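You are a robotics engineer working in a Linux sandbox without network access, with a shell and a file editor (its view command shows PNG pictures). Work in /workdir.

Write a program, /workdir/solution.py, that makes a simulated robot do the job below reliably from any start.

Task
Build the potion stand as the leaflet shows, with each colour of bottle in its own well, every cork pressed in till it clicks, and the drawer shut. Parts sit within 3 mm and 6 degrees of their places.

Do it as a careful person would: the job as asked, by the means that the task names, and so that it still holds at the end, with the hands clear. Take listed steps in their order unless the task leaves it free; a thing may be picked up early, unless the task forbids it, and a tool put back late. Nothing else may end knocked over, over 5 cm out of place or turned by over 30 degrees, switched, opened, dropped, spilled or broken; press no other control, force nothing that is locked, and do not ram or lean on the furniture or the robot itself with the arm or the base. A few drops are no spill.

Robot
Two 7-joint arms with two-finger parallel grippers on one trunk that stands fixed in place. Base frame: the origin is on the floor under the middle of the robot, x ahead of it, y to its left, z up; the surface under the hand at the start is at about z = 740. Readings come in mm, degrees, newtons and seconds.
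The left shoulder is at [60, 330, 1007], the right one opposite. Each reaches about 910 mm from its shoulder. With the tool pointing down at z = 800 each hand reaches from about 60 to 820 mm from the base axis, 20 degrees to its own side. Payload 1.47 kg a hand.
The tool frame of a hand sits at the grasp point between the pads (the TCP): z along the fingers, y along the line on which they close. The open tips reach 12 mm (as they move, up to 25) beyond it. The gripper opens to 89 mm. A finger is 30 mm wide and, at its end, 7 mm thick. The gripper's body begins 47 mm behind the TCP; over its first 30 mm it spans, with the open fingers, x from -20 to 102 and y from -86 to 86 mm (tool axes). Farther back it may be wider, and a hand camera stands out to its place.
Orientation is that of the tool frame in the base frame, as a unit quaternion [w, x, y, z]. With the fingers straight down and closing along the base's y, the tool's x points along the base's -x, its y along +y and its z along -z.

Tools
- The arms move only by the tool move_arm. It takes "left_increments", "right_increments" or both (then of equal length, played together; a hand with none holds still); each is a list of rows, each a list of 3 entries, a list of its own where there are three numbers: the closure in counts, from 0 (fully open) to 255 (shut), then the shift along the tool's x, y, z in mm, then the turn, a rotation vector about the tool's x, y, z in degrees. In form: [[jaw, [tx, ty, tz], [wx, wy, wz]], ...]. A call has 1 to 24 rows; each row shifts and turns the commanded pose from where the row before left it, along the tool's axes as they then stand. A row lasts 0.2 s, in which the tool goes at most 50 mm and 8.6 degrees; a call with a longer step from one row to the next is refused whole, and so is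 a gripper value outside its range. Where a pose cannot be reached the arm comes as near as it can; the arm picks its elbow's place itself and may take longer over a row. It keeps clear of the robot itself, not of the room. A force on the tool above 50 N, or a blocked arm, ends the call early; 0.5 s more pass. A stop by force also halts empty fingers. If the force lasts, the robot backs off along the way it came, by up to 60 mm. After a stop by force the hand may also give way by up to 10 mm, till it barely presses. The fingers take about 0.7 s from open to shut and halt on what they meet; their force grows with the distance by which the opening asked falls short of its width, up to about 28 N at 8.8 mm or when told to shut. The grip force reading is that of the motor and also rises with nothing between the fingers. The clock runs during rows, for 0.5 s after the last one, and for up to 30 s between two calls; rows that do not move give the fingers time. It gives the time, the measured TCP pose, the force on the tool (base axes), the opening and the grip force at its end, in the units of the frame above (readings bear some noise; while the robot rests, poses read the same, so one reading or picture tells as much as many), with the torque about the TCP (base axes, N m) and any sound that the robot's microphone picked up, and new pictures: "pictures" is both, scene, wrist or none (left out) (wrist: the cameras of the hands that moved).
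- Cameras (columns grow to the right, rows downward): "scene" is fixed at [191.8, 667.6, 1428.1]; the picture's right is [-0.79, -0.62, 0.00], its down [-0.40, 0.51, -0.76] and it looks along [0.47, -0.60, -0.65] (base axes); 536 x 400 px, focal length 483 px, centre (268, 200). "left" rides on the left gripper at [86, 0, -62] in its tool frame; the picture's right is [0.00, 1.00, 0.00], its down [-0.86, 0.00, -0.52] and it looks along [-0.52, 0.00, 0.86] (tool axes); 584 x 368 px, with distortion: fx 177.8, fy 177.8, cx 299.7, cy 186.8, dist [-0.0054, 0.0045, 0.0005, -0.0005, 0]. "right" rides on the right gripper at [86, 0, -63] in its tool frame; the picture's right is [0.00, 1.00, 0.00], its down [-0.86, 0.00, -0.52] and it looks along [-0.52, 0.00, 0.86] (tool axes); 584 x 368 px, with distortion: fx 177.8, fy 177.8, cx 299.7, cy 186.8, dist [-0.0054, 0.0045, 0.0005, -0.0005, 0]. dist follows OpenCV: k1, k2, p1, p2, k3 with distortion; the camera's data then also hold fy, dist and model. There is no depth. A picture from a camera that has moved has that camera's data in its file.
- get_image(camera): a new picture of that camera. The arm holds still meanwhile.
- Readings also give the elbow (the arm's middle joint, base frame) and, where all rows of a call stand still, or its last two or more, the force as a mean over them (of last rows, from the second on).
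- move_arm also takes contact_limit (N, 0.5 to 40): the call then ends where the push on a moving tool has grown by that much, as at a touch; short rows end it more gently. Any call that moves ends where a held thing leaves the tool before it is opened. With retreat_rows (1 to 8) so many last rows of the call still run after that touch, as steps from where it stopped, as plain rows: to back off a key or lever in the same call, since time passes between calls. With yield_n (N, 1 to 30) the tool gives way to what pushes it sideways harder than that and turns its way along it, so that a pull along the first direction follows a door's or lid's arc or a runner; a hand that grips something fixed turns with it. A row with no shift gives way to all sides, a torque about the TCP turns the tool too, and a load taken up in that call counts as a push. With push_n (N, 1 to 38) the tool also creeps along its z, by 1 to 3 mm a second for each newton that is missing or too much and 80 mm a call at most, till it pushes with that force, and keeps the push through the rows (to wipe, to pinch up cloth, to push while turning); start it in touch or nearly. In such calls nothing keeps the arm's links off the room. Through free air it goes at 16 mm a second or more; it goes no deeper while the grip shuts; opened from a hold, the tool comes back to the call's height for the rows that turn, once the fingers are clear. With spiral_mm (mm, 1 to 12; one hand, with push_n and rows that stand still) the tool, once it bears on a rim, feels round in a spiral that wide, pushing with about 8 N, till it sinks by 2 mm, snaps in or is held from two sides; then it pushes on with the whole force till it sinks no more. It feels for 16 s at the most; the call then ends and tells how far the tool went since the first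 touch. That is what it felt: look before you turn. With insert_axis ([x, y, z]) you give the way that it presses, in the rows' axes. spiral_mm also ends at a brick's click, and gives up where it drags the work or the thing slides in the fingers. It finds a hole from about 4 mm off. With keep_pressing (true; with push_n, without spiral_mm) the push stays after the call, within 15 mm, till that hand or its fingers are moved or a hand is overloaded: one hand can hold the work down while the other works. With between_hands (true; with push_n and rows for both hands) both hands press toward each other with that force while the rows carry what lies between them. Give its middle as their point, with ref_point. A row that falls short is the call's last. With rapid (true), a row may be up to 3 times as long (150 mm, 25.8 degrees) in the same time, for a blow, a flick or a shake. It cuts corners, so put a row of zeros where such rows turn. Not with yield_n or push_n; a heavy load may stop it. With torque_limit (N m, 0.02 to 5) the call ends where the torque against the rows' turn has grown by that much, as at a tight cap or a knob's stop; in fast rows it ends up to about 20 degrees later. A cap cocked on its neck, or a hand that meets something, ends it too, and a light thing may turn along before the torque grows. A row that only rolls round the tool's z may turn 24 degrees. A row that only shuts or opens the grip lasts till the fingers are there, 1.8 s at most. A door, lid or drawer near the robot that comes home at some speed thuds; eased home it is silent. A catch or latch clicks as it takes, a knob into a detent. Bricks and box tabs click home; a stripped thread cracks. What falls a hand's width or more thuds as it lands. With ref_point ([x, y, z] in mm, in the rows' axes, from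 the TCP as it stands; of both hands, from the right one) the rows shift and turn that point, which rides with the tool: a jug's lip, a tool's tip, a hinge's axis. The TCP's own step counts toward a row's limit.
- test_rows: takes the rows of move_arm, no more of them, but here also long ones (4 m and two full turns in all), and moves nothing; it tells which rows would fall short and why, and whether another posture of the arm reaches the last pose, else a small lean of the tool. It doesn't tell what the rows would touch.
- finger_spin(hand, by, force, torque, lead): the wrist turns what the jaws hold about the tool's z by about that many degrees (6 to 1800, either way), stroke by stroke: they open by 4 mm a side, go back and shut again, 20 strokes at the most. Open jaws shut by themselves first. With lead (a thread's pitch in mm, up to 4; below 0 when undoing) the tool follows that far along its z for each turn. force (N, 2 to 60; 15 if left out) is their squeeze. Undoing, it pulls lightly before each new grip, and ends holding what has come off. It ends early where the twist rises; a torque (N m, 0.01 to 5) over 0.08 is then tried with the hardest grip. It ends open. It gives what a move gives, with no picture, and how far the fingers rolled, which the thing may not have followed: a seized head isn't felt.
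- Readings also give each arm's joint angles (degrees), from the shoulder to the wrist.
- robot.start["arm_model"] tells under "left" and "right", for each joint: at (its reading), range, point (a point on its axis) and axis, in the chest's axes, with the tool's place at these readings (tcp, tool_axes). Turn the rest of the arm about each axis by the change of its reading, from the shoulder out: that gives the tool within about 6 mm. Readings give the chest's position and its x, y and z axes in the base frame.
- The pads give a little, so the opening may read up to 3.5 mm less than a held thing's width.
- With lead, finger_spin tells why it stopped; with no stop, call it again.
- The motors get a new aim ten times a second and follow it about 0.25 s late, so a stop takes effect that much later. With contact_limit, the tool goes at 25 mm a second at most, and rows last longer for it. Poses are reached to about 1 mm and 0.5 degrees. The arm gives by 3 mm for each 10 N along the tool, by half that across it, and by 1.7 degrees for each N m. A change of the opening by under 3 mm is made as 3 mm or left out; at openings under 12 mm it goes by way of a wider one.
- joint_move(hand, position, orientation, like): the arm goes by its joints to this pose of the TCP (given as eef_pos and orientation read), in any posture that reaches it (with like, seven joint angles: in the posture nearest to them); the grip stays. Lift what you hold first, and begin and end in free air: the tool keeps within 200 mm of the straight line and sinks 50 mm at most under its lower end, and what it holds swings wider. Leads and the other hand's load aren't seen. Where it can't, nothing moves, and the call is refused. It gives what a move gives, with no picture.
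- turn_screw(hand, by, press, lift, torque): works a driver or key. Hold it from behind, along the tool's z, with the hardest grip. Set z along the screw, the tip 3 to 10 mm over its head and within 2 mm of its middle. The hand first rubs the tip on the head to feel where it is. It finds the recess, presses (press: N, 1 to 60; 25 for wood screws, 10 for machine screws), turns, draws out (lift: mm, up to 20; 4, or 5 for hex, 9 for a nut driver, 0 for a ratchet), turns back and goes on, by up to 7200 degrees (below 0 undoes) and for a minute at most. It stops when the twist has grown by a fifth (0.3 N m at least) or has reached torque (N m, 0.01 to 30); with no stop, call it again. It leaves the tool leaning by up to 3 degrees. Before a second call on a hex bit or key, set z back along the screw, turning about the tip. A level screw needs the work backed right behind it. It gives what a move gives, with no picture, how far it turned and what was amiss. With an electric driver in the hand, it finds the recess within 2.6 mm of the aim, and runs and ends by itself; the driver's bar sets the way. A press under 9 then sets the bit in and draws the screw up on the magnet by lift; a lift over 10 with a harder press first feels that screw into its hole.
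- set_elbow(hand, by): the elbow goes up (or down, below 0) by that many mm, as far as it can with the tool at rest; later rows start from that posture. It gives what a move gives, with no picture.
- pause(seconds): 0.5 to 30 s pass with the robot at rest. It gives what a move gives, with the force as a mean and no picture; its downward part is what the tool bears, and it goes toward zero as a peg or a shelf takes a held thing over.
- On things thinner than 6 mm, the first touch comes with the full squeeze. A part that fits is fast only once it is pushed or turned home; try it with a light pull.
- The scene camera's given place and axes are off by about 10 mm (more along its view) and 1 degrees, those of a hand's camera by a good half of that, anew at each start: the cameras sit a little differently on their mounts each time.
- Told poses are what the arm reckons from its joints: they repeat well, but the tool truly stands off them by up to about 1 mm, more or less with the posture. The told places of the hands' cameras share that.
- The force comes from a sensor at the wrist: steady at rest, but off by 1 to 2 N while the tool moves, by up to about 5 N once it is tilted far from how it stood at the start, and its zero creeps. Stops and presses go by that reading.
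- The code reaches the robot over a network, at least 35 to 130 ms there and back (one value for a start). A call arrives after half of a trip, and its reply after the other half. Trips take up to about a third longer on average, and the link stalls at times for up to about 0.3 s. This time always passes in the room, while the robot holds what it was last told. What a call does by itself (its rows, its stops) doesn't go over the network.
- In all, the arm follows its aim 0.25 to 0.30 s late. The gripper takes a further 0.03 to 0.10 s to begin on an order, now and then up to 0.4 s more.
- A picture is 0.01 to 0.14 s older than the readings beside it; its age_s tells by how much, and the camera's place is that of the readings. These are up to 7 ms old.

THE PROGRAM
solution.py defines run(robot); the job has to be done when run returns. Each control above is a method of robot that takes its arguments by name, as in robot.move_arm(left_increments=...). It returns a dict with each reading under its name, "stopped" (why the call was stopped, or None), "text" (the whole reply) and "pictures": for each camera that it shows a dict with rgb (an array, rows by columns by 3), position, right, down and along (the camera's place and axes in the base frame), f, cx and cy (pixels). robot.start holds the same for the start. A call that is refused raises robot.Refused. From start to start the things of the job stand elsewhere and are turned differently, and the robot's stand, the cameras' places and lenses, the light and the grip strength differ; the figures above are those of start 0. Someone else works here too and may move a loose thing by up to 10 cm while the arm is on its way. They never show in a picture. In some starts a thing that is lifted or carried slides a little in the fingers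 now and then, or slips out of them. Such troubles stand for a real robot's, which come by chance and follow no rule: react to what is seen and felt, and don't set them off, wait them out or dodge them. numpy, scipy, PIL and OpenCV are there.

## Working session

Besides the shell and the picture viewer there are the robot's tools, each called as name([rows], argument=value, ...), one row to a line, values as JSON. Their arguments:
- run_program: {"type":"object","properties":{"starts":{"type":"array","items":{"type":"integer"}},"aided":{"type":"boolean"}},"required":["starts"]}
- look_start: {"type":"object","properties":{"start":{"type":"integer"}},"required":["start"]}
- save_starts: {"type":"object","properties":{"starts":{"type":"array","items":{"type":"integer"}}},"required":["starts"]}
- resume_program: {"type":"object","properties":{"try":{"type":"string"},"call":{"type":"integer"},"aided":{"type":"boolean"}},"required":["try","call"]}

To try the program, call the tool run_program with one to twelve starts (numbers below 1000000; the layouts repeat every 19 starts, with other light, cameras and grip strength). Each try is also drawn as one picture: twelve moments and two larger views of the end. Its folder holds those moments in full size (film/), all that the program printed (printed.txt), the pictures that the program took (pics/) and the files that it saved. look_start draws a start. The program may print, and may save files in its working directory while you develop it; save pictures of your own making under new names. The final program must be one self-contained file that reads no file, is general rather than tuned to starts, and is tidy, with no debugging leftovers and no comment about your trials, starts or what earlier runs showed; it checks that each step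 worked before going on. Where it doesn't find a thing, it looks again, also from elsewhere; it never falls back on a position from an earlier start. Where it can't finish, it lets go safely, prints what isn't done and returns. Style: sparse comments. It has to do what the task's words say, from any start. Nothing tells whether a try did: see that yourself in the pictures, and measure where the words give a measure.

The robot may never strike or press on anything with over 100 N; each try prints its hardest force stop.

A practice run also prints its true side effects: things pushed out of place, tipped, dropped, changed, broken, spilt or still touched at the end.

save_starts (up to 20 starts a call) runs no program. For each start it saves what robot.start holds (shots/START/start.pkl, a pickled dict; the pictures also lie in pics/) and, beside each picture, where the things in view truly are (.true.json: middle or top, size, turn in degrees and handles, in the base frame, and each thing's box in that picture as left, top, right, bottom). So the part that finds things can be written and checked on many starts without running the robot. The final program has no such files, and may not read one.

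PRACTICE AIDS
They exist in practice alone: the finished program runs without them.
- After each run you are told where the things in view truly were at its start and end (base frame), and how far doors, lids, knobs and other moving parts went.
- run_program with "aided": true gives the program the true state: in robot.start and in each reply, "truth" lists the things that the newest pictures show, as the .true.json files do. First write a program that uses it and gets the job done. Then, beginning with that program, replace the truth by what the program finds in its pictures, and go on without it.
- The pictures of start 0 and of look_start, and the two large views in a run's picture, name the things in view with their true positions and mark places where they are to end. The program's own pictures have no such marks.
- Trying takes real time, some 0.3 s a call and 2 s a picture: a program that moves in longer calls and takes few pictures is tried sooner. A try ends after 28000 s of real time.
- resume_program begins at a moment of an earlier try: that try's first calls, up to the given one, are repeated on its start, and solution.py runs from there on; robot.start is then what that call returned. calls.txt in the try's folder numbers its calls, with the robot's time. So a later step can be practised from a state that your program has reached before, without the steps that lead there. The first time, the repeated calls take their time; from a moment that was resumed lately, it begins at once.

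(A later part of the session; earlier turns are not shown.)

```bash
cd /workdir && wc -l src/*.py harness.py && cat mk.sh && cat src/10_kin.py src/20_shape.py
```

```text
  141 src/10_kin.py
  137 src/20_shape.py
  228 src/30_view.py
  141 src/40_kit.py
  145 src/50_hand.py
  240 src/60_world.py
  168 src/70_find.py
  114 src/75_plan.py
  541 src/80_build.py
   92 harness.py
 1947 total
#!/bin/sh
cd /workdir; if [ "$1" = final ]; then cat src/*.py | grep -v -E '^ *log\(|# DEV' > solution.py; else cat src/*.py harness.py > solution.py; [ -n "$1" ] && echo "{\"try\":\"$1\",\"call\":$2}" > devcfg.json; fi; python -m py_compile solution.py
from contextlib import suppress
from functools import cache, cached_property
from itertools import islice, product

import cv2
import numpy as np
from scipy.spatial.transform import Rotation


# ---------------------------------------------------------------- frames

def turn(axis, degrees):
    v = np.eye(3)["xyz".index(axis)] if isinstance(axis, str) else np.asarray(axis, float)
    return Rotation.from_rotvec(v * np.radians(degrees)).as_matrix()


def frame(p=(0, 0, 0), R=None):
    T = np.eye(4)
    T[:3, 3] = p
    if R is not None:
        T[:3, :3] = R
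    return T


def shift(x=0.0, y=0.0, z=0.0):
    return frame((x, y, z))


def spin(axis, degrees):
    return frame(R=turn(axis, degrees))


def inv(T):
    return frame(-T[:3, :3].T @ T[:3, 3], T[:3, :3].T)


def carry(T, P):
    return np.asarray(P, float) @ T[:3, :3].T + T[:3, 3]


def twist(x):
    return frame(x[:3], Rotation.from_rotvec(np.radians(x[3:6])).as_matrix())


def untwist(T):
    return np.r_[T[:3, 3], np.degrees(Rotation.from_matrix(T[:3, :3]).as_rotvec())]


def gap(A, B):
    d = untwist(inv(A) @ B)
    return np.linalg.norm(d[:3]), np.linalg.norm(d[3:])


def blend(A, B, t):
    return A @ twist(untwist(inv(A) @ B) * t)


def unit(v):
    v = np.asarray(v, float)
    return v / np.maximum(np.linalg.norm(v, axis=-1, keepdims=True), 1e-9)


def yaw_of(T):
    return np.degrees(np.arctan2(T[1, 0], T[0, 0]))


def aim(heading=0.0, pitch=0.0, roll=0.0):
    """Tool pointing down, its camera looking along heading, the fingers swung forward by pitch."""
    return spin("z", heading) @ spin("y", -pitch) @ spin("x", roll) @ np.diag([-1.0, 1, -1, 1])


# ---------------------------------------------------------------- arm kinematics

class Chain:
    def __init__(self, start, side):
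        m = start["arm_model"][side]
        chest = frame(start["chest position"], np.array(start["chest axes"]).T)
        self.zero = np.array(m["at"])
        self.low, self.high = np.array(m["range"]).T
        self.points = carry(chest, m["point"])
        self.axes = unit(np.array(m["axis"]) @ chest[:3, :3].T)
        self.tool = chest @ frame(m["tcp"], Rotation.from_matrix(np.array(m["tool_axes"]).T).as_matrix())
        self.cross = [np.cross(np.eye(3), a) for a in self.axes]

    def forward(self, q):
        """Tool poses, joint points and joint axes for rows of joint angles."""
        angle = np.radians(np.atleast_2d(q) - self.zero)[..., None, None]
        R, p = np.eye(3)[None], np.zeros((len(angle), 3))
        points, axes = np.empty((2, len(angle), 7, 3))
        for j, K in enumerate(self.cross):
            points[:, j], axes[:, j] = R @ self.points[j] + p, R @ self.axes[j]
            R = R @ (np.eye(3) + np.sin(angle[:, j]) * K + (1 - np.cos(angle[:, j])) * (K @ K))
            p = points[:, j] - R @ self.points[j]
        T = np.tile(np.eye(4), (len(angle), 1, 1))
        T[:, :3, :3], T[:, :3, 3] = R @ self.tool[:3, :3], R @ self.tool[:3, 3] + p
        return T, points, axes

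    def solve(self, goal, q, rounds=40, upright=0.0, margin=6.0):
        """Damped least squares from the seeds q; upright draws the elbow to the top."""
        q = np.array(np.atleast_2d(q), float)
        goal = np.broadcast_to(goal, (len(q), 4, 4))
        low, high = self.low + margin, self.high - margin
        for k in range(rounds + 1):
            T, points, axes = self.forward(q)
            spun = Rotation.from_matrix(goal[:, :3, :3] @ T[:, :3, :3].transpose(0, 2, 1)).as_rotvec()
            e = np.c_[(goal[:, :3, 3] - T[:, :3, 3]) / 300, spun]
            miss = np.linalg.norm(e, axis=1)
            if k == rounds or (not upright and miss.max() < 1e-3):
                return q, miss < 4e-3
            J = np.concatenate([np.cross(axes, T[:, None, :3, 3] - points) / 300, axes], 2)
            e *= np.minimum(1, 0.5 / np.maximum(miss, 1e-9))[:, None]
            want = np.zeros_like(q)
            if k < rounds - 6:
                want[:, 2] = -upright * np.radians(q[:, 2])
            for _ in range(2):
                rest = e - np.einsum("nji,nj->ni", J, want)
                normal = J.transpose(0, 2, 1) @ J + (1e-4 + 0.02 * np.minimum(miss, 0.5))[:, None, None] * np.eye(6)
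                step = want + (J @ np.linalg.solve(normal, rest[..., None]))[..., 0]
                stuck = ((q <= low) & (step < 0)) | ((q >= high) & (step > 0))
                if not stuck.any():
                    break
                J, want = J * ~stuck[..., None], want * ~stuck
            q = np.clip(q + np.degrees(step), low, high)

    def postures(self, goal):
        """Joint angles that reach goal, the most natural first."""
        d = goal[:3, 3] - 200 * goal[:3, 2] - self.points[0]
        bearing = np.degrees(np.arctan2(d[1], d[0])) * self.axes[0, 2]
        seeds = [[bearing, 5, 0, 100, j5, j6, j7] for j7 in (-150, -50, 50, 150)
                 for j5, j6 in ((0, 80), (70, 70), (-70, 70), (0, -40))]
        q, ok = self.solve(goal, seeds, upright=0.5)
        q = q[ok]
        q = q[np.argsort(self.strain(q))]
        keep = [i for i in range(len(q)) if i == 0 or np.abs(q[:i] - q[i]).max(1).min() > 15]
        return q[keep]

    def strain(self, q):
        q = np.atleast_2d(q)
        near_limit = np.maximum(0, 20 - np.minimum(q - self.low, self.high - q)).sum(1)
        straight = np.maximum(0, 35 - q[:, 3]) + np.maximum(0, 20 - np.abs(q[:, 5]))
        return np.abs(q[:, 2]) / 30 + np.abs(q[:, 4]) / 120 + (near_limit + straight) / 15


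# ---------------------------------------------------------------- solids

def box(x, y, z, T=np.eye(4)):
    """One oriented box as rows: three axes, the centre, the half sizes."""
    low, high = np.sort([x, y, z], axis=1).T
    return placed(np.vstack([np.eye(3), (low + high) / 2, (high - low) / 2])[None], T)


def placed(boxes, T):
    out = boxes.copy()
    out[:, :4] = boxes[:, :4] @ T[:3, :3].T
    out[:, 3] += T[:3, 3]
    return out


def grown(boxes, by):
    out = boxes.copy()
    out[:, 4] = np.maximum(out[:, 4] + by, 0.05)
    return out


def joined(*boxes):
    return np.concatenate([np.zeros((0, 5, 3)), *boxes])


def drum(r, z, T=np.eye(4)):
    return joined(*[box((-r, r), (-0.41 * r, 0.41 * r), z, T @ spin("z", a)) for a in (0, 45, 90, 135)])


def corners(boxes):
    signs = np.array(list(product((-1, 1), repeat=3)))
    return (boxes[:, None, 3] + (signs * boxes[:, None, 4]) @ boxes[:, :3]).reshape(-1, 3)


def first_hit(origin, rays, boxes):
    """How far along each ray, in ray lengths, it enters the nearest box."""
    if not len(boxes):
        return np.full(len(rays), np.inf)
    o = np.einsum("mij,mj->im", boxes[:, :3], origin - boxes[:, 3])
    near, far = 0.0, np.inf
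    for k in range(3):
        d = 1 / (rays @ boxes[:, k].T + 1e-12)
        middle, half = -o[k] * d, boxes[:, 4, k] * np.abs(d)
        near, far = np.maximum(near, middle - half), np.minimum(far, middle + half)
    return np.where(near < far, near, np.inf).min(1)


def point_gaps(P, boxes):
    d = np.abs(np.einsum("mij,nmj->nmi", boxes[:, :3], P[:, None] - boxes[:, 3])) - boxes[:, 4]
    return np.linalg.norm(np.maximum(d, 0), axis=2) + np.minimum(d.max(2), 0)


def box_gap(A, B, enough=30.0):
    """The least distance between two sets of boxes along their separating axes."""
    if not len(A) or not len(B):
        return enough
    apart = np.linalg.norm(A[:, None, 3] - B[:, 3], axis=2)
    i, j = np.nonzero(apart - np.linalg.norm(A[:, 4], axis=1)[:, None] - np.linalg.norm(B[:, 4], axis=1) < enough)
    if not len(i):
        return enough
    a, b = A[i], B[j]
    skew = unit(np.cross(a[:, :3, None], b[:, None, :3]).reshape(-1, 9, 3))
    axes = np.concatenate([a[:, :3], b[:, :3], skew], 1)
    reach = sum((np.abs(axes @ s[:, :3].transpose(0, 2, 1)) * s[:, None, 4]).sum(2) for s in (a, b))
    gaps = np.abs(np.einsum("nki,ni->nk", axes, a[:, 3] - b[:, 3])) - reach
    return min(enough, np.where(np.linalg.norm(axes, axis=2) > 0.5, gaps, -1e9).max(1).min())


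def rectangle(x, y):
    return [(x[0], y[0]), (x[1], y[0]), (x[1], y[1]), (x[0], y[1])]


def circle(x, y, r, n=24):
    return [(x + r * np.cos(a), y + r * np.sin(a)) for a in np.arange(n) * 2 * np.pi / n]


class Shape:
    """Edge samples for the cameras, and boxes for occlusion and clearance.

    A sample holds a point, its step along the edge and the normals of the two faces that meet there.
    Its style: drawn as an outline only; brighter than what lies behind; first face brighter than the second.
    """

    def __init__(self, *boxes):
        self.samples, self.styles, self.boxes = np.zeros((0, 4, 3)), np.zeros((0, 3)), joined(*boxes)

    def edge(self, a, b, n1, n2, style=(0, 0, 0), T=np.eye(4), pitch=3.0):
        a, b = np.asarray(a, float), np.asarray(b, float)
        n = max(1, int(np.linalg.norm(b - a) / pitch + 0.3))
        rows = np.array([[a + (b - a) * (i + 0.5) / n, (b - a) / n, n1, n2] for i in range(n)]) @ T[:3, :3].T
        rows[:, 0] += T[:3, 3]
        self.samples = np.concatenate([self.samples, rows])
        self.styles = np.concatenate([self.styles, np.tile(style, (n, 1))])

    def rim(self, outline, z, up=1, style=(0, 0, 0), T=np.eye(4)):
        """A loop of edges round a face; anticlockwise for a solid, clockwise for a hole. With no up it is painted."""
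        for a, b in zip(outline, outline[1:] + outline[:1]):
            wall = unit((b[1] - a[1], a[0] - b[0], 0))
            self.edge((*a, z), (*b, z), (0, 0, up) if up else wall, wall, style, T)

    def prism(self, outline, z, style=(0, 0, 0), T=np.eye(4)):
        self.rim(outline, z[0], -1, style, T)
        self.rim(outline, z[1], 1, style, T)
        for a, b, c in zip(outline[-1:] + outline[:-1], outline, outline[1:] + outline[:1]):
            n1, n2 = unit((b[1] - a[1], a[0] - b[0], 0)), unit((c[1] - b[1], b[0] - c[0], 0))
            if np.cross(n1, n2)[2] > 0.5:
                self.edge((*b, z[0]), (*b, z[1]), n1, n2, (0, style[1], 0), T)

    def lathe(self, profile, marks=(), T=np.eye(4), n=24):
        """A solid of revolution from (radius, height) pairs; marks are painted rings."""
        profile = np.array(profile, float)
        slope = np.diff(profile, axis=0)
        normals = unit(np.c_[slope[:, 1], -slope[:, 0]])
        half = np.pi / n

        def at(rz, a):
            return rz[0] * np.cos(a), rz[0] * np.sin(a), rz[1]

        for a in np.arange(n) * 2 * half:
            for p, q, m in zip(profile, profile[1:], normals):
                if abs(m[0]) > 0.3:
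                    self.edge(at(p, a), at(q, a), at(m, a - half), at(m, a + half), (1, 0, 0), T)
            rings = list(zip(profile[1:], normals, normals[1:])) + [(p, (1, 0), (1, 0)) for p in marks]
            for p, m1, m2 in rings:
                smooth = 0.7 < np.dot(m1, m2) < 1
                chord = (p[0] / np.cos(half), p[1])
                self.edge(at(chord, a - half), at(chord, a + half), at(m1, a), at(m2, a), (smooth, 0, 0), T)


def compound(parts):
    """One rigid shape out of (shape, pose) pairs."""
    s = Shape(*[placed(shape.boxes, T) for shape, T in parts])
    s.samples = np.concatenate([shape.samples @ T[:3, :3].T + np.outer((1, 0, 0, 0), T[:3, 3]) for shape, T in parts])
    s.styles = np.concatenate([shape.styles for shape, _ in parts])
    return s
```

```bash
cd /workdir && cat src/30_view.py src/40_kit.py
```

```text
# ---------------------------------------------------------------- pictures

class Unknown:
    """A small rigid motion to be estimated, with the spread expected of it."""

    def __init__(self, spread):
        self.x, self.spread = np.zeros(6), np.array(spread, float)


class Lens:
    """A camera at a place: what it would show, without a picture."""

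    def __init__(self, picture, told, mount, blockers, wobble=(0.6, 0.12)):
        self.told, self.mount, self.blockers = told, mount, blockers
        self.wobble = Unknown(np.repeat(wobble, 3))
        self.focal = np.array([picture["f"], picture.get("fy", picture["f"])])
        self.centre = np.array([picture["cx"], picture["cy"]])
        self.dist = np.array(picture.get("dist", np.zeros(5)), float)
        self.size = np.array(picture["rgb"].shape[1::-1])

    @property
    def pose(self):
        return self.told @ twist(self.mount.x) @ twist(self.wobble.x)

    def pixels(self, C):
        """Pixels of points given in the camera's frame."""
        z = np.maximum(C[..., 2], 1.0)
        x, y = np.clip(C[..., 0] / z, -2.5, 2.5), np.clip(C[..., 1] / z, -2.5, 2.5)
        k1, k2, p1, p2, k3 = self.dist
        r = x * x + y * y
        g = 1 + r * (k1 + r * (k2 + r * k3))
        bent = [x * g + 2 * p1 * x * y + p2 * (r + 2 * x * x), y * g + p1 * (r + 2 * y * y) + 2 * p2 * x * y]
        return np.stack(bent, -1) * self.focal + self.centre

    def project(self, P):
        return self.pixels(carry(inv(self.pose), P))

    def rays(self, uv):
        """Rays of unit depth through pixels, in the base frame."""
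        K = np.array([[self.focal[0], 0, self.centre[0]], [0, self.focal[1], self.centre[1]], [0, 0, 1]])
        xy = cv2.undistortPoints(np.float64(uv).reshape(-1, 1, 2), K, self.dist)[:, 0]
        return np.c_[xy, np.ones(len(xy))] @ self.pose[:3, :3].T

    def shows(self, P, boxes=joined(), border=3):
        T = self.pose
        C = carry(inv(T), P)
        uv = self.pixels(C)
        ok = (C[:, 2] > 20) & (uv > border).all(1) & (uv < self.size - 1 - border).all(1)
        ok[ok] = first_hit(T[:3, 3], P[ok] - T[:3, 3], joined(self.blockers, boxes)) > 1
        return ok

    def outline(self, shape, T, others=joined(), most=None):
        """The edges of a shape that this view shows: points, pixels, normals, brighter side, lengths.

        A normal is one pixel long, or 0.6 mm where that is more: the shapes are no truer than that."""
        eye = self.pose[:3, 3]
        sight = unit(carry(inv(T), eye) - shape.samples[:, 0])
        first, second = np.einsum("nki,ni->kn", shape.samples[:, 2:], sight) > 0
        pick = np.nonzero((first ^ second) | (first & (shape.styles[:, 0] == 0)))[0]
        if most and len(pick) > most:
            pick = pick[np.linspace(0, len(pick) - 1, most).astype(int)]
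        boxes = joined(placed(grown(shape.boxes, -0.5), T), others)
        pick = pick[self.shows(carry(T, shape.samples[pick, 0]), boxes)]
        P, step, n1, n2 = (shape.samples[pick] @ T[:3, :3].T).transpose(1, 0, 2)
        P = P + T[:3, 3]
        across = unit(np.cross(step, P - eye))
        uv, along, aside = self.project(np.array([P, P + step * 0.1, P + across * 0.1]))
        along = (along - uv) * 10
        normal = unit(along[:, ::-1] * (1, -1))
        scale = 10 * ((aside - uv) * normal).sum(1, keepdims=True)
        across, normal = across * np.sign(scale), normal * np.clip(0.6 * np.abs(scale), 1, 4)
        brighter = np.where((first ^ second)[pick], -shape.styles[pick, 1] * np.sign((across * (n1 + n2)).sum(1)),
                            shape.styles[pick, 2] * np.sign((across * (n1 - n2)).sum(1)))
        return P, uv, normal, brighter, np.minimum(np.linalg.norm(along, axis=1) / 3, 1)


def camera_pose(picture):
    axes = np.array([picture[k] for k in ("right", "down", "along")]).T
    return frame(picture["position"], Rotation.from_matrix(axes).as_matrix())


class View(Lens):
    def __init__(self, picture, mount, blockers, wobble=(0.6, 0.12)):
        super().__init__(picture, camera_pose(picture), mount, blockers, wobble)
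        rgb = np.float32(picture["rgb"])
        self.image = cv2.GaussianBlur(rgb, (0, 0), 0.6)
        grain = np.median(np.abs(self.image - cv2.GaussianBlur(rgb, (0, 0), 1.5)))
        self.faint = 1.0 + 2.5 * grain

    def edges(self, uv, normal, brighter, reach):
        """Offsets along the normals to the nearest clear edges, and their strengths from 0 to 1."""
        s = np.arange(-np.ceil(reach) - 1, np.ceil(reach) + 1.1, 0.5)
        line = uv[:, None] + normal[:, None] * s[:, None]
        along = (normal[:, ::-1] * (1, -1))[:, None]
        profile = sum(cv2.remap(self.image, np.float32(line + k * along), None, cv2.INTER_CUBIC,
                                borderMode=cv2.BORDER_REPLICATE) for k in (-0.8, 0, 0.8)) / 3
        slope = profile[:, 2:] - profile[:, :-2]
        g = np.linalg.norm(slope, axis=2) * (slope.sum(2) * brighter[:, None] >= 0)
        left, middle, right, s = g[:, :-2], g[:, 1:-1], g[:, 2:], s[2:-2]
        peak = (middle >= left) & (middle > right)
        merit = peak * np.sqrt(np.maximum(middle - self.faint, 0)) * np.exp(-(s / reach) ** 2)
        best = np.arange(len(uv)), merit.argmax(1)
        a, b, c = left[best], middle[best], right[best]
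        offset = s[best[1]] + np.clip(0.25 * (a - c) / np.minimum(a - 2 * b + c, -1e-6), -0.3, 0.3)
        return offset, (merit[best] > 0) * np.clip((b / self.faint - 1) / 2, 0, 1)

    @cached_property
    def nearness(self):
        """For eight directions, how near each pixel is to an edge of that direction."""
        image = cv2.GaussianBlur(self.image, (0, 0), 0.6)
        gx, gy = (cv2.Sobel(image, cv2.CV_32F, *d, scale=1 / 8) for d in ((1, 0), (0, 1)))
        xx, yy, xy = (gx * gx).sum(2), (gy * gy).sum(2), (gx * gy).sum(2)
        g, angle = np.sqrt(np.hypot(xx - yy, 2 * xy)), np.arctan2(2 * xy, xx - yy) / 2
        v, u = np.float32(np.indices(g.shape))
        ridge = np.all([g >= cv2.remap(g, u + k * np.cos(angle), v + k * np.sin(angle), cv2.INTER_LINEAR)
                        for k in (-1, 1)], 0)
        g = ridge * np.maximum(g - 0.7 * self.faint, 0)
        g = g / (g + 0.5 * self.faint + 0.02 * image.mean(2))
        maps = np.float32([g * np.clip((np.abs(np.cos(angle - a)) - 0.85) / 0.11, 0, 1)
                           for a in np.arange(8) * np.pi / 8])
        for k in range(4):
            kernel = cv2.getStructuringElement(cv2.MORPH_RECT if k % 2 else cv2.MORPH_CROSS, (3, 3))
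            maps = np.maximum(maps, [cv2.dilate(m, kernel) * (4 - k) / (5 - k) for m in maps])
        return cv2.GaussianBlur(np.vstack(maps - 0.4 * maps.mean(0)), (0, 0), 0.6).reshape(maps.shape)

    def match(self, P, normal, weight):
        """Edge scores of many placings P[k] of the same outline."""
        u, v = np.clip(np.rint(self.project(P)), 0, self.size - 1).astype(int).transpose(2, 0, 1)
        direction = np.rint(np.arctan2(normal[:, 1], normal[:, 0]) * 8 / np.pi).astype(int) % 8
        return self.nearness[direction, v, u] @ weight


# ---------------------------------------------------------------- fitting shapes to pictures

class Fit(Unknown):
    """A shape near a pose; spread holds in the anchor's frame. Only the listed views count, if any."""

    def __init__(self, shape, pose, spread, anchor=None, views=None):
        super().__init__(spread)
        self.shape, self.guess, self.views = shape, pose, views
        self.anchor = frame(pose[:3, 3]) if anchor is None else anchor
        self.support = self.seen = 0.0

    @property
    def pose(self):
        return self.anchor @ twist(self.x) @ inv(self.anchor) @ self.guess

    def boxes(self):
        return placed(grown(self.shape.boxes, 0.6), self.pose)

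    def scatter(self, views, others=joined(), rounds=5, count=300):
        """Random search for the start of the fit."""
        rng = np.random.default_rng(0)
        width = self.spread.copy()
        for _ in range(rounds):
            X = self.x + rng.normal(size=(count, 6)) * width * (np.arange(count) > 0)[:, None]
            R = self.anchor[:3, :3] @ Rotation.from_rotvec(np.radians(X[:, 3:])).as_matrix()
            score, total = -0.004 * ((X / self.spread) ** 2).sum(1), 1e-9
            matches = np.zeros(count)
            for view in self.views or views:
                P, _, normal, _, weight = view.outline(self.shape, self.pose, others, 250)
                P = carry(inv(self.anchor @ twist(self.x)), P)
                matches += view.match(P @ R.transpose(0, 2, 1) + carry(self.anchor, X[:, None, :3]), normal, weight)
                total += weight.sum()
            elite = X[np.argsort(-score - matches / total)[:count // 15]]
            self.x, width = elite[0], 0.75 * elite.std(0) + 0.2 * width


class Problem:
    """Fits seen in views. Unknown are the fits, the wobble of views that aren't steady and, if asked, the mounts."""

    def __init__(self, views, fits, others=joined(), mounts=False, steady=False):
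        self.views, self.fits, self.others = views, fits, others
        cameras = [v.wobble for v in views if not steady] + [v.mount for v in views if mounts]
        self.unknowns = list(dict.fromkeys(fits + cameras))
        self.columns = {u: slice(6 * i, 6 * i + 6) for i, u in enumerate(self.unknowns)}
        self.prior = np.concatenate([u.spread for u in self.unknowns]) ** -2.0

    def equations(self):
        for view, (i, fit) in product(self.views, enumerate(self.fits)):
            if fit.views and view not in fit.views:
                continue
            around = joined(self.others, *[f.boxes() for f in self.fits if f is not fit])
            P, uv, normal, brighter, length = view.outline(fit.shape, fit.pose, around)
            if not len(P):
                continue
            pull = (((view.project(P + 0.1 * np.eye(3)[:, None]) - uv) * normal).sum(2) / (normal ** 2).sum(1)).T * 10
            J = np.zeros((len(P), len(self.prior)))
            for unknown, T, sign in ((fit, fit.anchor @ twist(fit.x), 1), (view.wobble, view.pose, -1),
                                     (view.mount, view.pose, -1)):
                if unknown in self.columns:
                    lever = np.radians(np.cross(P - T[:3, 3], pull))
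                    J[:, self.columns[unknown]] = sign * np.c_[pull @ T[:3, :3], lever @ T[:3, :3]]
            yield view, (uv, normal, brighter), J, length, np.full(len(P), i)

    def solve(self, reaches=(3, 2, 1.5, 1.2)):
        """Robust least squares on the edges. Each fit learns how much of it was seen, and how well it agrees."""
        for reach in reaches:
            rows = [(*view.edges(*marks, reach), *rest) for view, marks, *rest in self.equations()]
            if not rows:
                return
            offset, strength, J, length, owner = map(np.concatenate, zip(*rows))
            x = np.concatenate([u.x for u in self.unknowns])
            step = np.zeros(len(x))
            for scale in (1.0, 0.6, 0.4, 0.35):
                weight = 4 * strength * length / (1 + ((offset - J @ step) / (scale * reach)) ** 2) ** 2
                normal = J.T @ (J * weight[:, None]) + np.diag(self.prior)
                step = np.linalg.solve(normal, J.T @ (weight * offset) - self.prior * x)
            for u in self.unknowns:
                u.x = u.x + step[self.columns[u]]
        agree = np.minimum(2 * strength, 1) * np.exp(-((offset - J @ step) / 0.8) ** 2)
        for i, fit in enumerate(self.fits):
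            fit.seen = length[owner == i].sum()
            fit.support = (agree * length)[owner == i].sum() / (fit.seen + 2)

    def doubt(self, joints, weights):
        """How uncertain the views leave the first fit's place, at the worst of these (point, other fit) pairs."""
        normal = np.diag(self.prior) + sum(J.T @ (J * length[:, None]) for _, _, J, length, _ in self.equations())
        covariance, worst = np.linalg.inv(normal), 0.0
        for p, other in joints:
            A = np.zeros((3, len(normal)))
            for fit, sign in (self.fits[0], 1), (other, -1):
                R, lever = fit.anchor[:3, :3], p - fit.anchor[:3, 3]
                A[:, self.columns[fit]] = sign * np.c_[R, np.radians(np.cross(R.T, lever)).T]
            worst = max(worst, np.diag(A @ covariance @ A.T) @ weights)
        return np.sqrt(worst)


# ---------------------------------------------------------------- the kit and the gripper, in mm
# Each part's frame is upright as in the finished stand: x to the back, y to the left.

XZ = frame(R=[[1, 0, 0], [0, 0, -1], [0, 1, 0]])
YZ = frame(R=[[0, 0, 1], [1, 0, 0], [0, 1, 0]])
HOLE = (0, 1, 1)
MAT_THICKNESS = 6.0
MAT_SPAN = (-200, 320), (-360, 360)
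BASE_THICKNESS = 13.6


def span(middle, half):
    return middle - half, middle + half


def make_board():
    """The mat with the leaflet and the holders; the origin is on the mat, under the base's place."""
    leaflet = shift(122.2, 0, 5.3) @ spin("y", 30)
    s = Shape(box((0, 4), span(0, 210), (-3, 296), leaflet), box((122, 300), span(0, 210), (0, 4)))
    s.rim(rectangle((-198.6, 318.5), span(0, 358.7)), 0)
    s.rim(rectangle(span(0, 210), (0, 294))[::-1], 0, -1, T=leaflet @ YZ)
    for y in (-135, 135):
        s.prism(rectangle(span(30, 56.2), span(y, 9.2)), (0, 19.5))
        s.boxes = joined(s.boxes, box(span(30, 56.2), span(y, 9.2), (0, 19.5)))
    for x, y in ((-145, 80), (-145, 140), (-152, 245), (-145, 300), (-90, 290)):
        s.rim(rectangle(span(x, 11), span(y, 11)), 6, 1, HOLE)
        s.rim(rectangle(span(x, 5), span(y, 5))[::-1], 6, 1, HOLE)
        walls = [box((5, 11), span(0, 11), (0, 6), shift(x, y) @ spin("z", a)) for a in range(0, 360, 90)]
        s.boxes = joined(s.boxes, *walls)
    for k in (-1, 1):
        rails = [box(span(x, 25), span(45 * k - 260, 5), (0, 13)) for x in (-145, -70)]
        s.boxes = joined(s.boxes, *rails, box(span(80, 8), span(36 * k - 255, 7), (0, 10)))
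    return s


def make_base():
    s = Shape(box(span(0, 60), span(0, 85), (-BASE_THICKNESS, 0)), box((-3.5, 1), span(0, 50), (0, 8)))
    s.prism(rectangle(span(0, 60), span(0, 85)), (-13.3, 0), (0, -1, 0))
    for y, x in product((-62, 62), (span(-30, 7.35), span(32, 13.3))):
        s.rim(rectangle(x, span(y, 3.3))[::-1], 0, 1, HOLE)
    return s


def make_side():
    blocks = [((-50, 50), (0, 34)), ((-37, -23), (-7.5, 5)), ((19, 45), (-7.5, 5)), ((-35, -21), (0, 46)),
              ((-6, 50), (0, 74)), ((7, 21), (0, 86)), ((35, 50), (0, 148)), ((35, 41), (0, 160)),
              ((44, 50), (0, 160))]
    s = Shape(*[box(x, (-3, 3), z) for x, z in blocks])
    s.prism([(-49.8, 0), (-36.9, 0), (-36.9, -7.5), (-23.1, -7.5), (-23.1, 0), (19, 0), (19, -7.5), (45, -7.5),
             (45, 0), (49.8, 0), (49.8, 159.9), (44.4, 159.9), (44.4, 147.8), (40.6, 147.8), (40.6, 159.9),
             (35.2, 159.9), (35.2, 73.8), (20.8, 73.8), (20.8, 85.8), (7.2, 85.8), (7.2, 73.8), (-5.7, 73.8),
             (-5.7, 33.7), (-21.2, 33.7), (-21.2, 45.8), (-34.8, 45.8), (-34.8, 33.7), (-49.8, 33.7)],
            (-2.85, 2.85), T=XZ)
    return s


def make_shelf(wells):
    s = Shape(box(span(0, 19), span(0, 75), (0, 10)))
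    s.prism(rectangle(span(0, 19.1), span(0, 75)), (0.6, 10), (0, 0, 1))
    for y in (-62, 62):
        s.rim(rectangle(span(0, 7.2), span(y, 3.15))[::-1], 10, 1, HOLE)
    for y in wells:
        s.rim(circle(0, y, 12.42)[::-1], 10, 1, HOLE)
    return s


def make_sign():
    blocks = [((-75, 75), (10, 26)), ((-58, 58), (0, 26)), ((-75, -66), (0, 26)), ((66, 75), (0, 26)),
              ((-34, 34), (0, 34.5)), ((-14, 14), (0, 39.5))]
    s = Shape(*[box((-1.5, 1.5), y, z) for y, z in blocks])
    notches = [p for y in (-62, 62) for p in ((y - 3.4, 0), (y - 3.4, 9.9), (y + 3.4, 9.9), (y + 3.4, 0))]
    arch = [(y, np.sqrt(108 ** 2 - y * y) - 67.8) for y in np.linspace(53.6, -53.6, 13)]
    s.prism([(-74.9, 0), *notches, (74.9, 0), (74.9, 26), *arch, (-74.9, 26)], (-1.5, 1.5), T=YZ)
    return s


def make_drawer():
    x, y, z, knob = span(0, 23), span(0, 58.3), (0, 32), shift(-23, 0, 16.2) @ spin("y", -90)
    walls = [b for k in (-1, 1) for b in (box(span(21 * k, 2), y, z), box(x, span(56.3 * k, 2), z))]
    s = Shape(box(x, y, (0, 3)), *walls, drum(5.7, (5.6, 13.7), knob))
    s.prism(rectangle(span(0, 22.9), span(0, 58.15)), (0, 31.7))
    s.rim(rectangle(span(0, 22.9), span(0, 58.15)), 4.2, 0)
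    s.rim(rectangle(span(0, 19.05), span(0, 54.3))[::-1], 31.7, 1, (0, 0, 1))
    s.lathe([(0, 5.6), (6.15, 5.6), (6.15, 13.7), (0, 13.7)], T=knob, n=16)
    return s


def make_bottle():
    s = Shape(drum(11.2, (0, 28)), drum(9.3, (0, 32)), drum(7.1, (0, 45.5)))
    s.lathe([(0, 0.6), (11.6, 0.6), (11.6, 26.9), (10.85, 30.1), (7.6, 34.7), (7.6, 45.5), (4.75, 45.5),
             (4.75, 45.4)], [(11.6, 16.2), (11.6, 21.7)])
    return s


def make_cork():
    s = Shape(drum(7.0, (0, 12.6)), drum(4.4, (-8.2, 1)))
    s.lathe([(0, -8.2), (3.5, -8.2), (4.6, -6.7), (4.6, 0), (7.3, 0), (7.3, 12.5), (0, 12.5)])
    return s


BOARD, BASE, SIDE, SIGN = make_board(), make_base(), make_side(), make_sign()
DRAWER, BOTTLE, CORK = make_drawer(), make_bottle(), make_cork()
LOWER_SHELF, UPPER_SHELF = make_shelf((-36, 0, 36)), make_shelf((-20, 20))


def tip_reach(opening):
    return np.sqrt(55 ** 2 - (opening / 2 - 9) ** 2) - 30.04


def finger_edges(opening):
    s = Shape()
    for k in (-1, 1):
        T = shift(0, k * opening / 2, tip_reach(opening)) @ np.diag([1.0, k, 1, 1])
        dark = (1, -1, 0)
        s.edge((15.15, 2.5, -2.03), (15.15, 5, -2.03), (1, 0, 0), (0, 0, 1), dark, T, 0.6)
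        if opening > 30:
            s.edge((-15.3, 0.23, -38), (-15.3, 0.23, -5), (0, -1, 0), (-1, 0, 0), dark, T)
            s.edge((-10, 0.18, -1.07), (10, 0.18, -1.07), (0, -1, 0), (0, 0, 1), dark, T)
        else:
            s.edge((7.94, 9, -11.9), (7.94, 11.5, -11.9), (1, 0, 0), (0, 0, 1), dark, T, 0.6)
        if opening < 60:
            s.edge((17.75, 6.02, -12), (17.75, 6.02, -4), (1, 0, 0), (0, 1, 0), dark, T, 2)
            s.edge((10.66, 12.5, -36), (10.66, 12.5, -18), (1, 0, 0), (0, 1, 0), dark, T, 2)
    return s


def finger_boxes(opening, narrowest=None):
    """The fingers and their links, swept from one opening to a narrower one."""
    narrowest = opening if narrowest is None else narrowest
    a, b = narrowest / 2, opening / 2
    near, far = sorted((tip_reach(opening), tip_reach(narrowest)))
    return joined(*[box(span(0, x), (k * inner, k * outer), (near - back, far - front)) for k in (-1, 1)
                    for x, inner, outer, back, front in ((15.3, a, b + 7, 45, 0), (11, a, b + 13, 45, 12),
                                                         (19, a, b + 27, 65, 38), (19, a, min(b + 52, 86), 100, 56))])


PALM = joined(box(span(0, 29), span(0, 52), (-95, -42)), box(span(0, 38), span(0, 46), (-185, -95)))
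WRIST = joined(PALM, box(span(0, 40), span(0, 40), (-290, -185)), box((-58, -30), span(0, 16), (-117, -78)),
               box((70, 111), span(0, 17), (-97, -59)), box((35, 85), span(0, 12), (-122, -85)))
```

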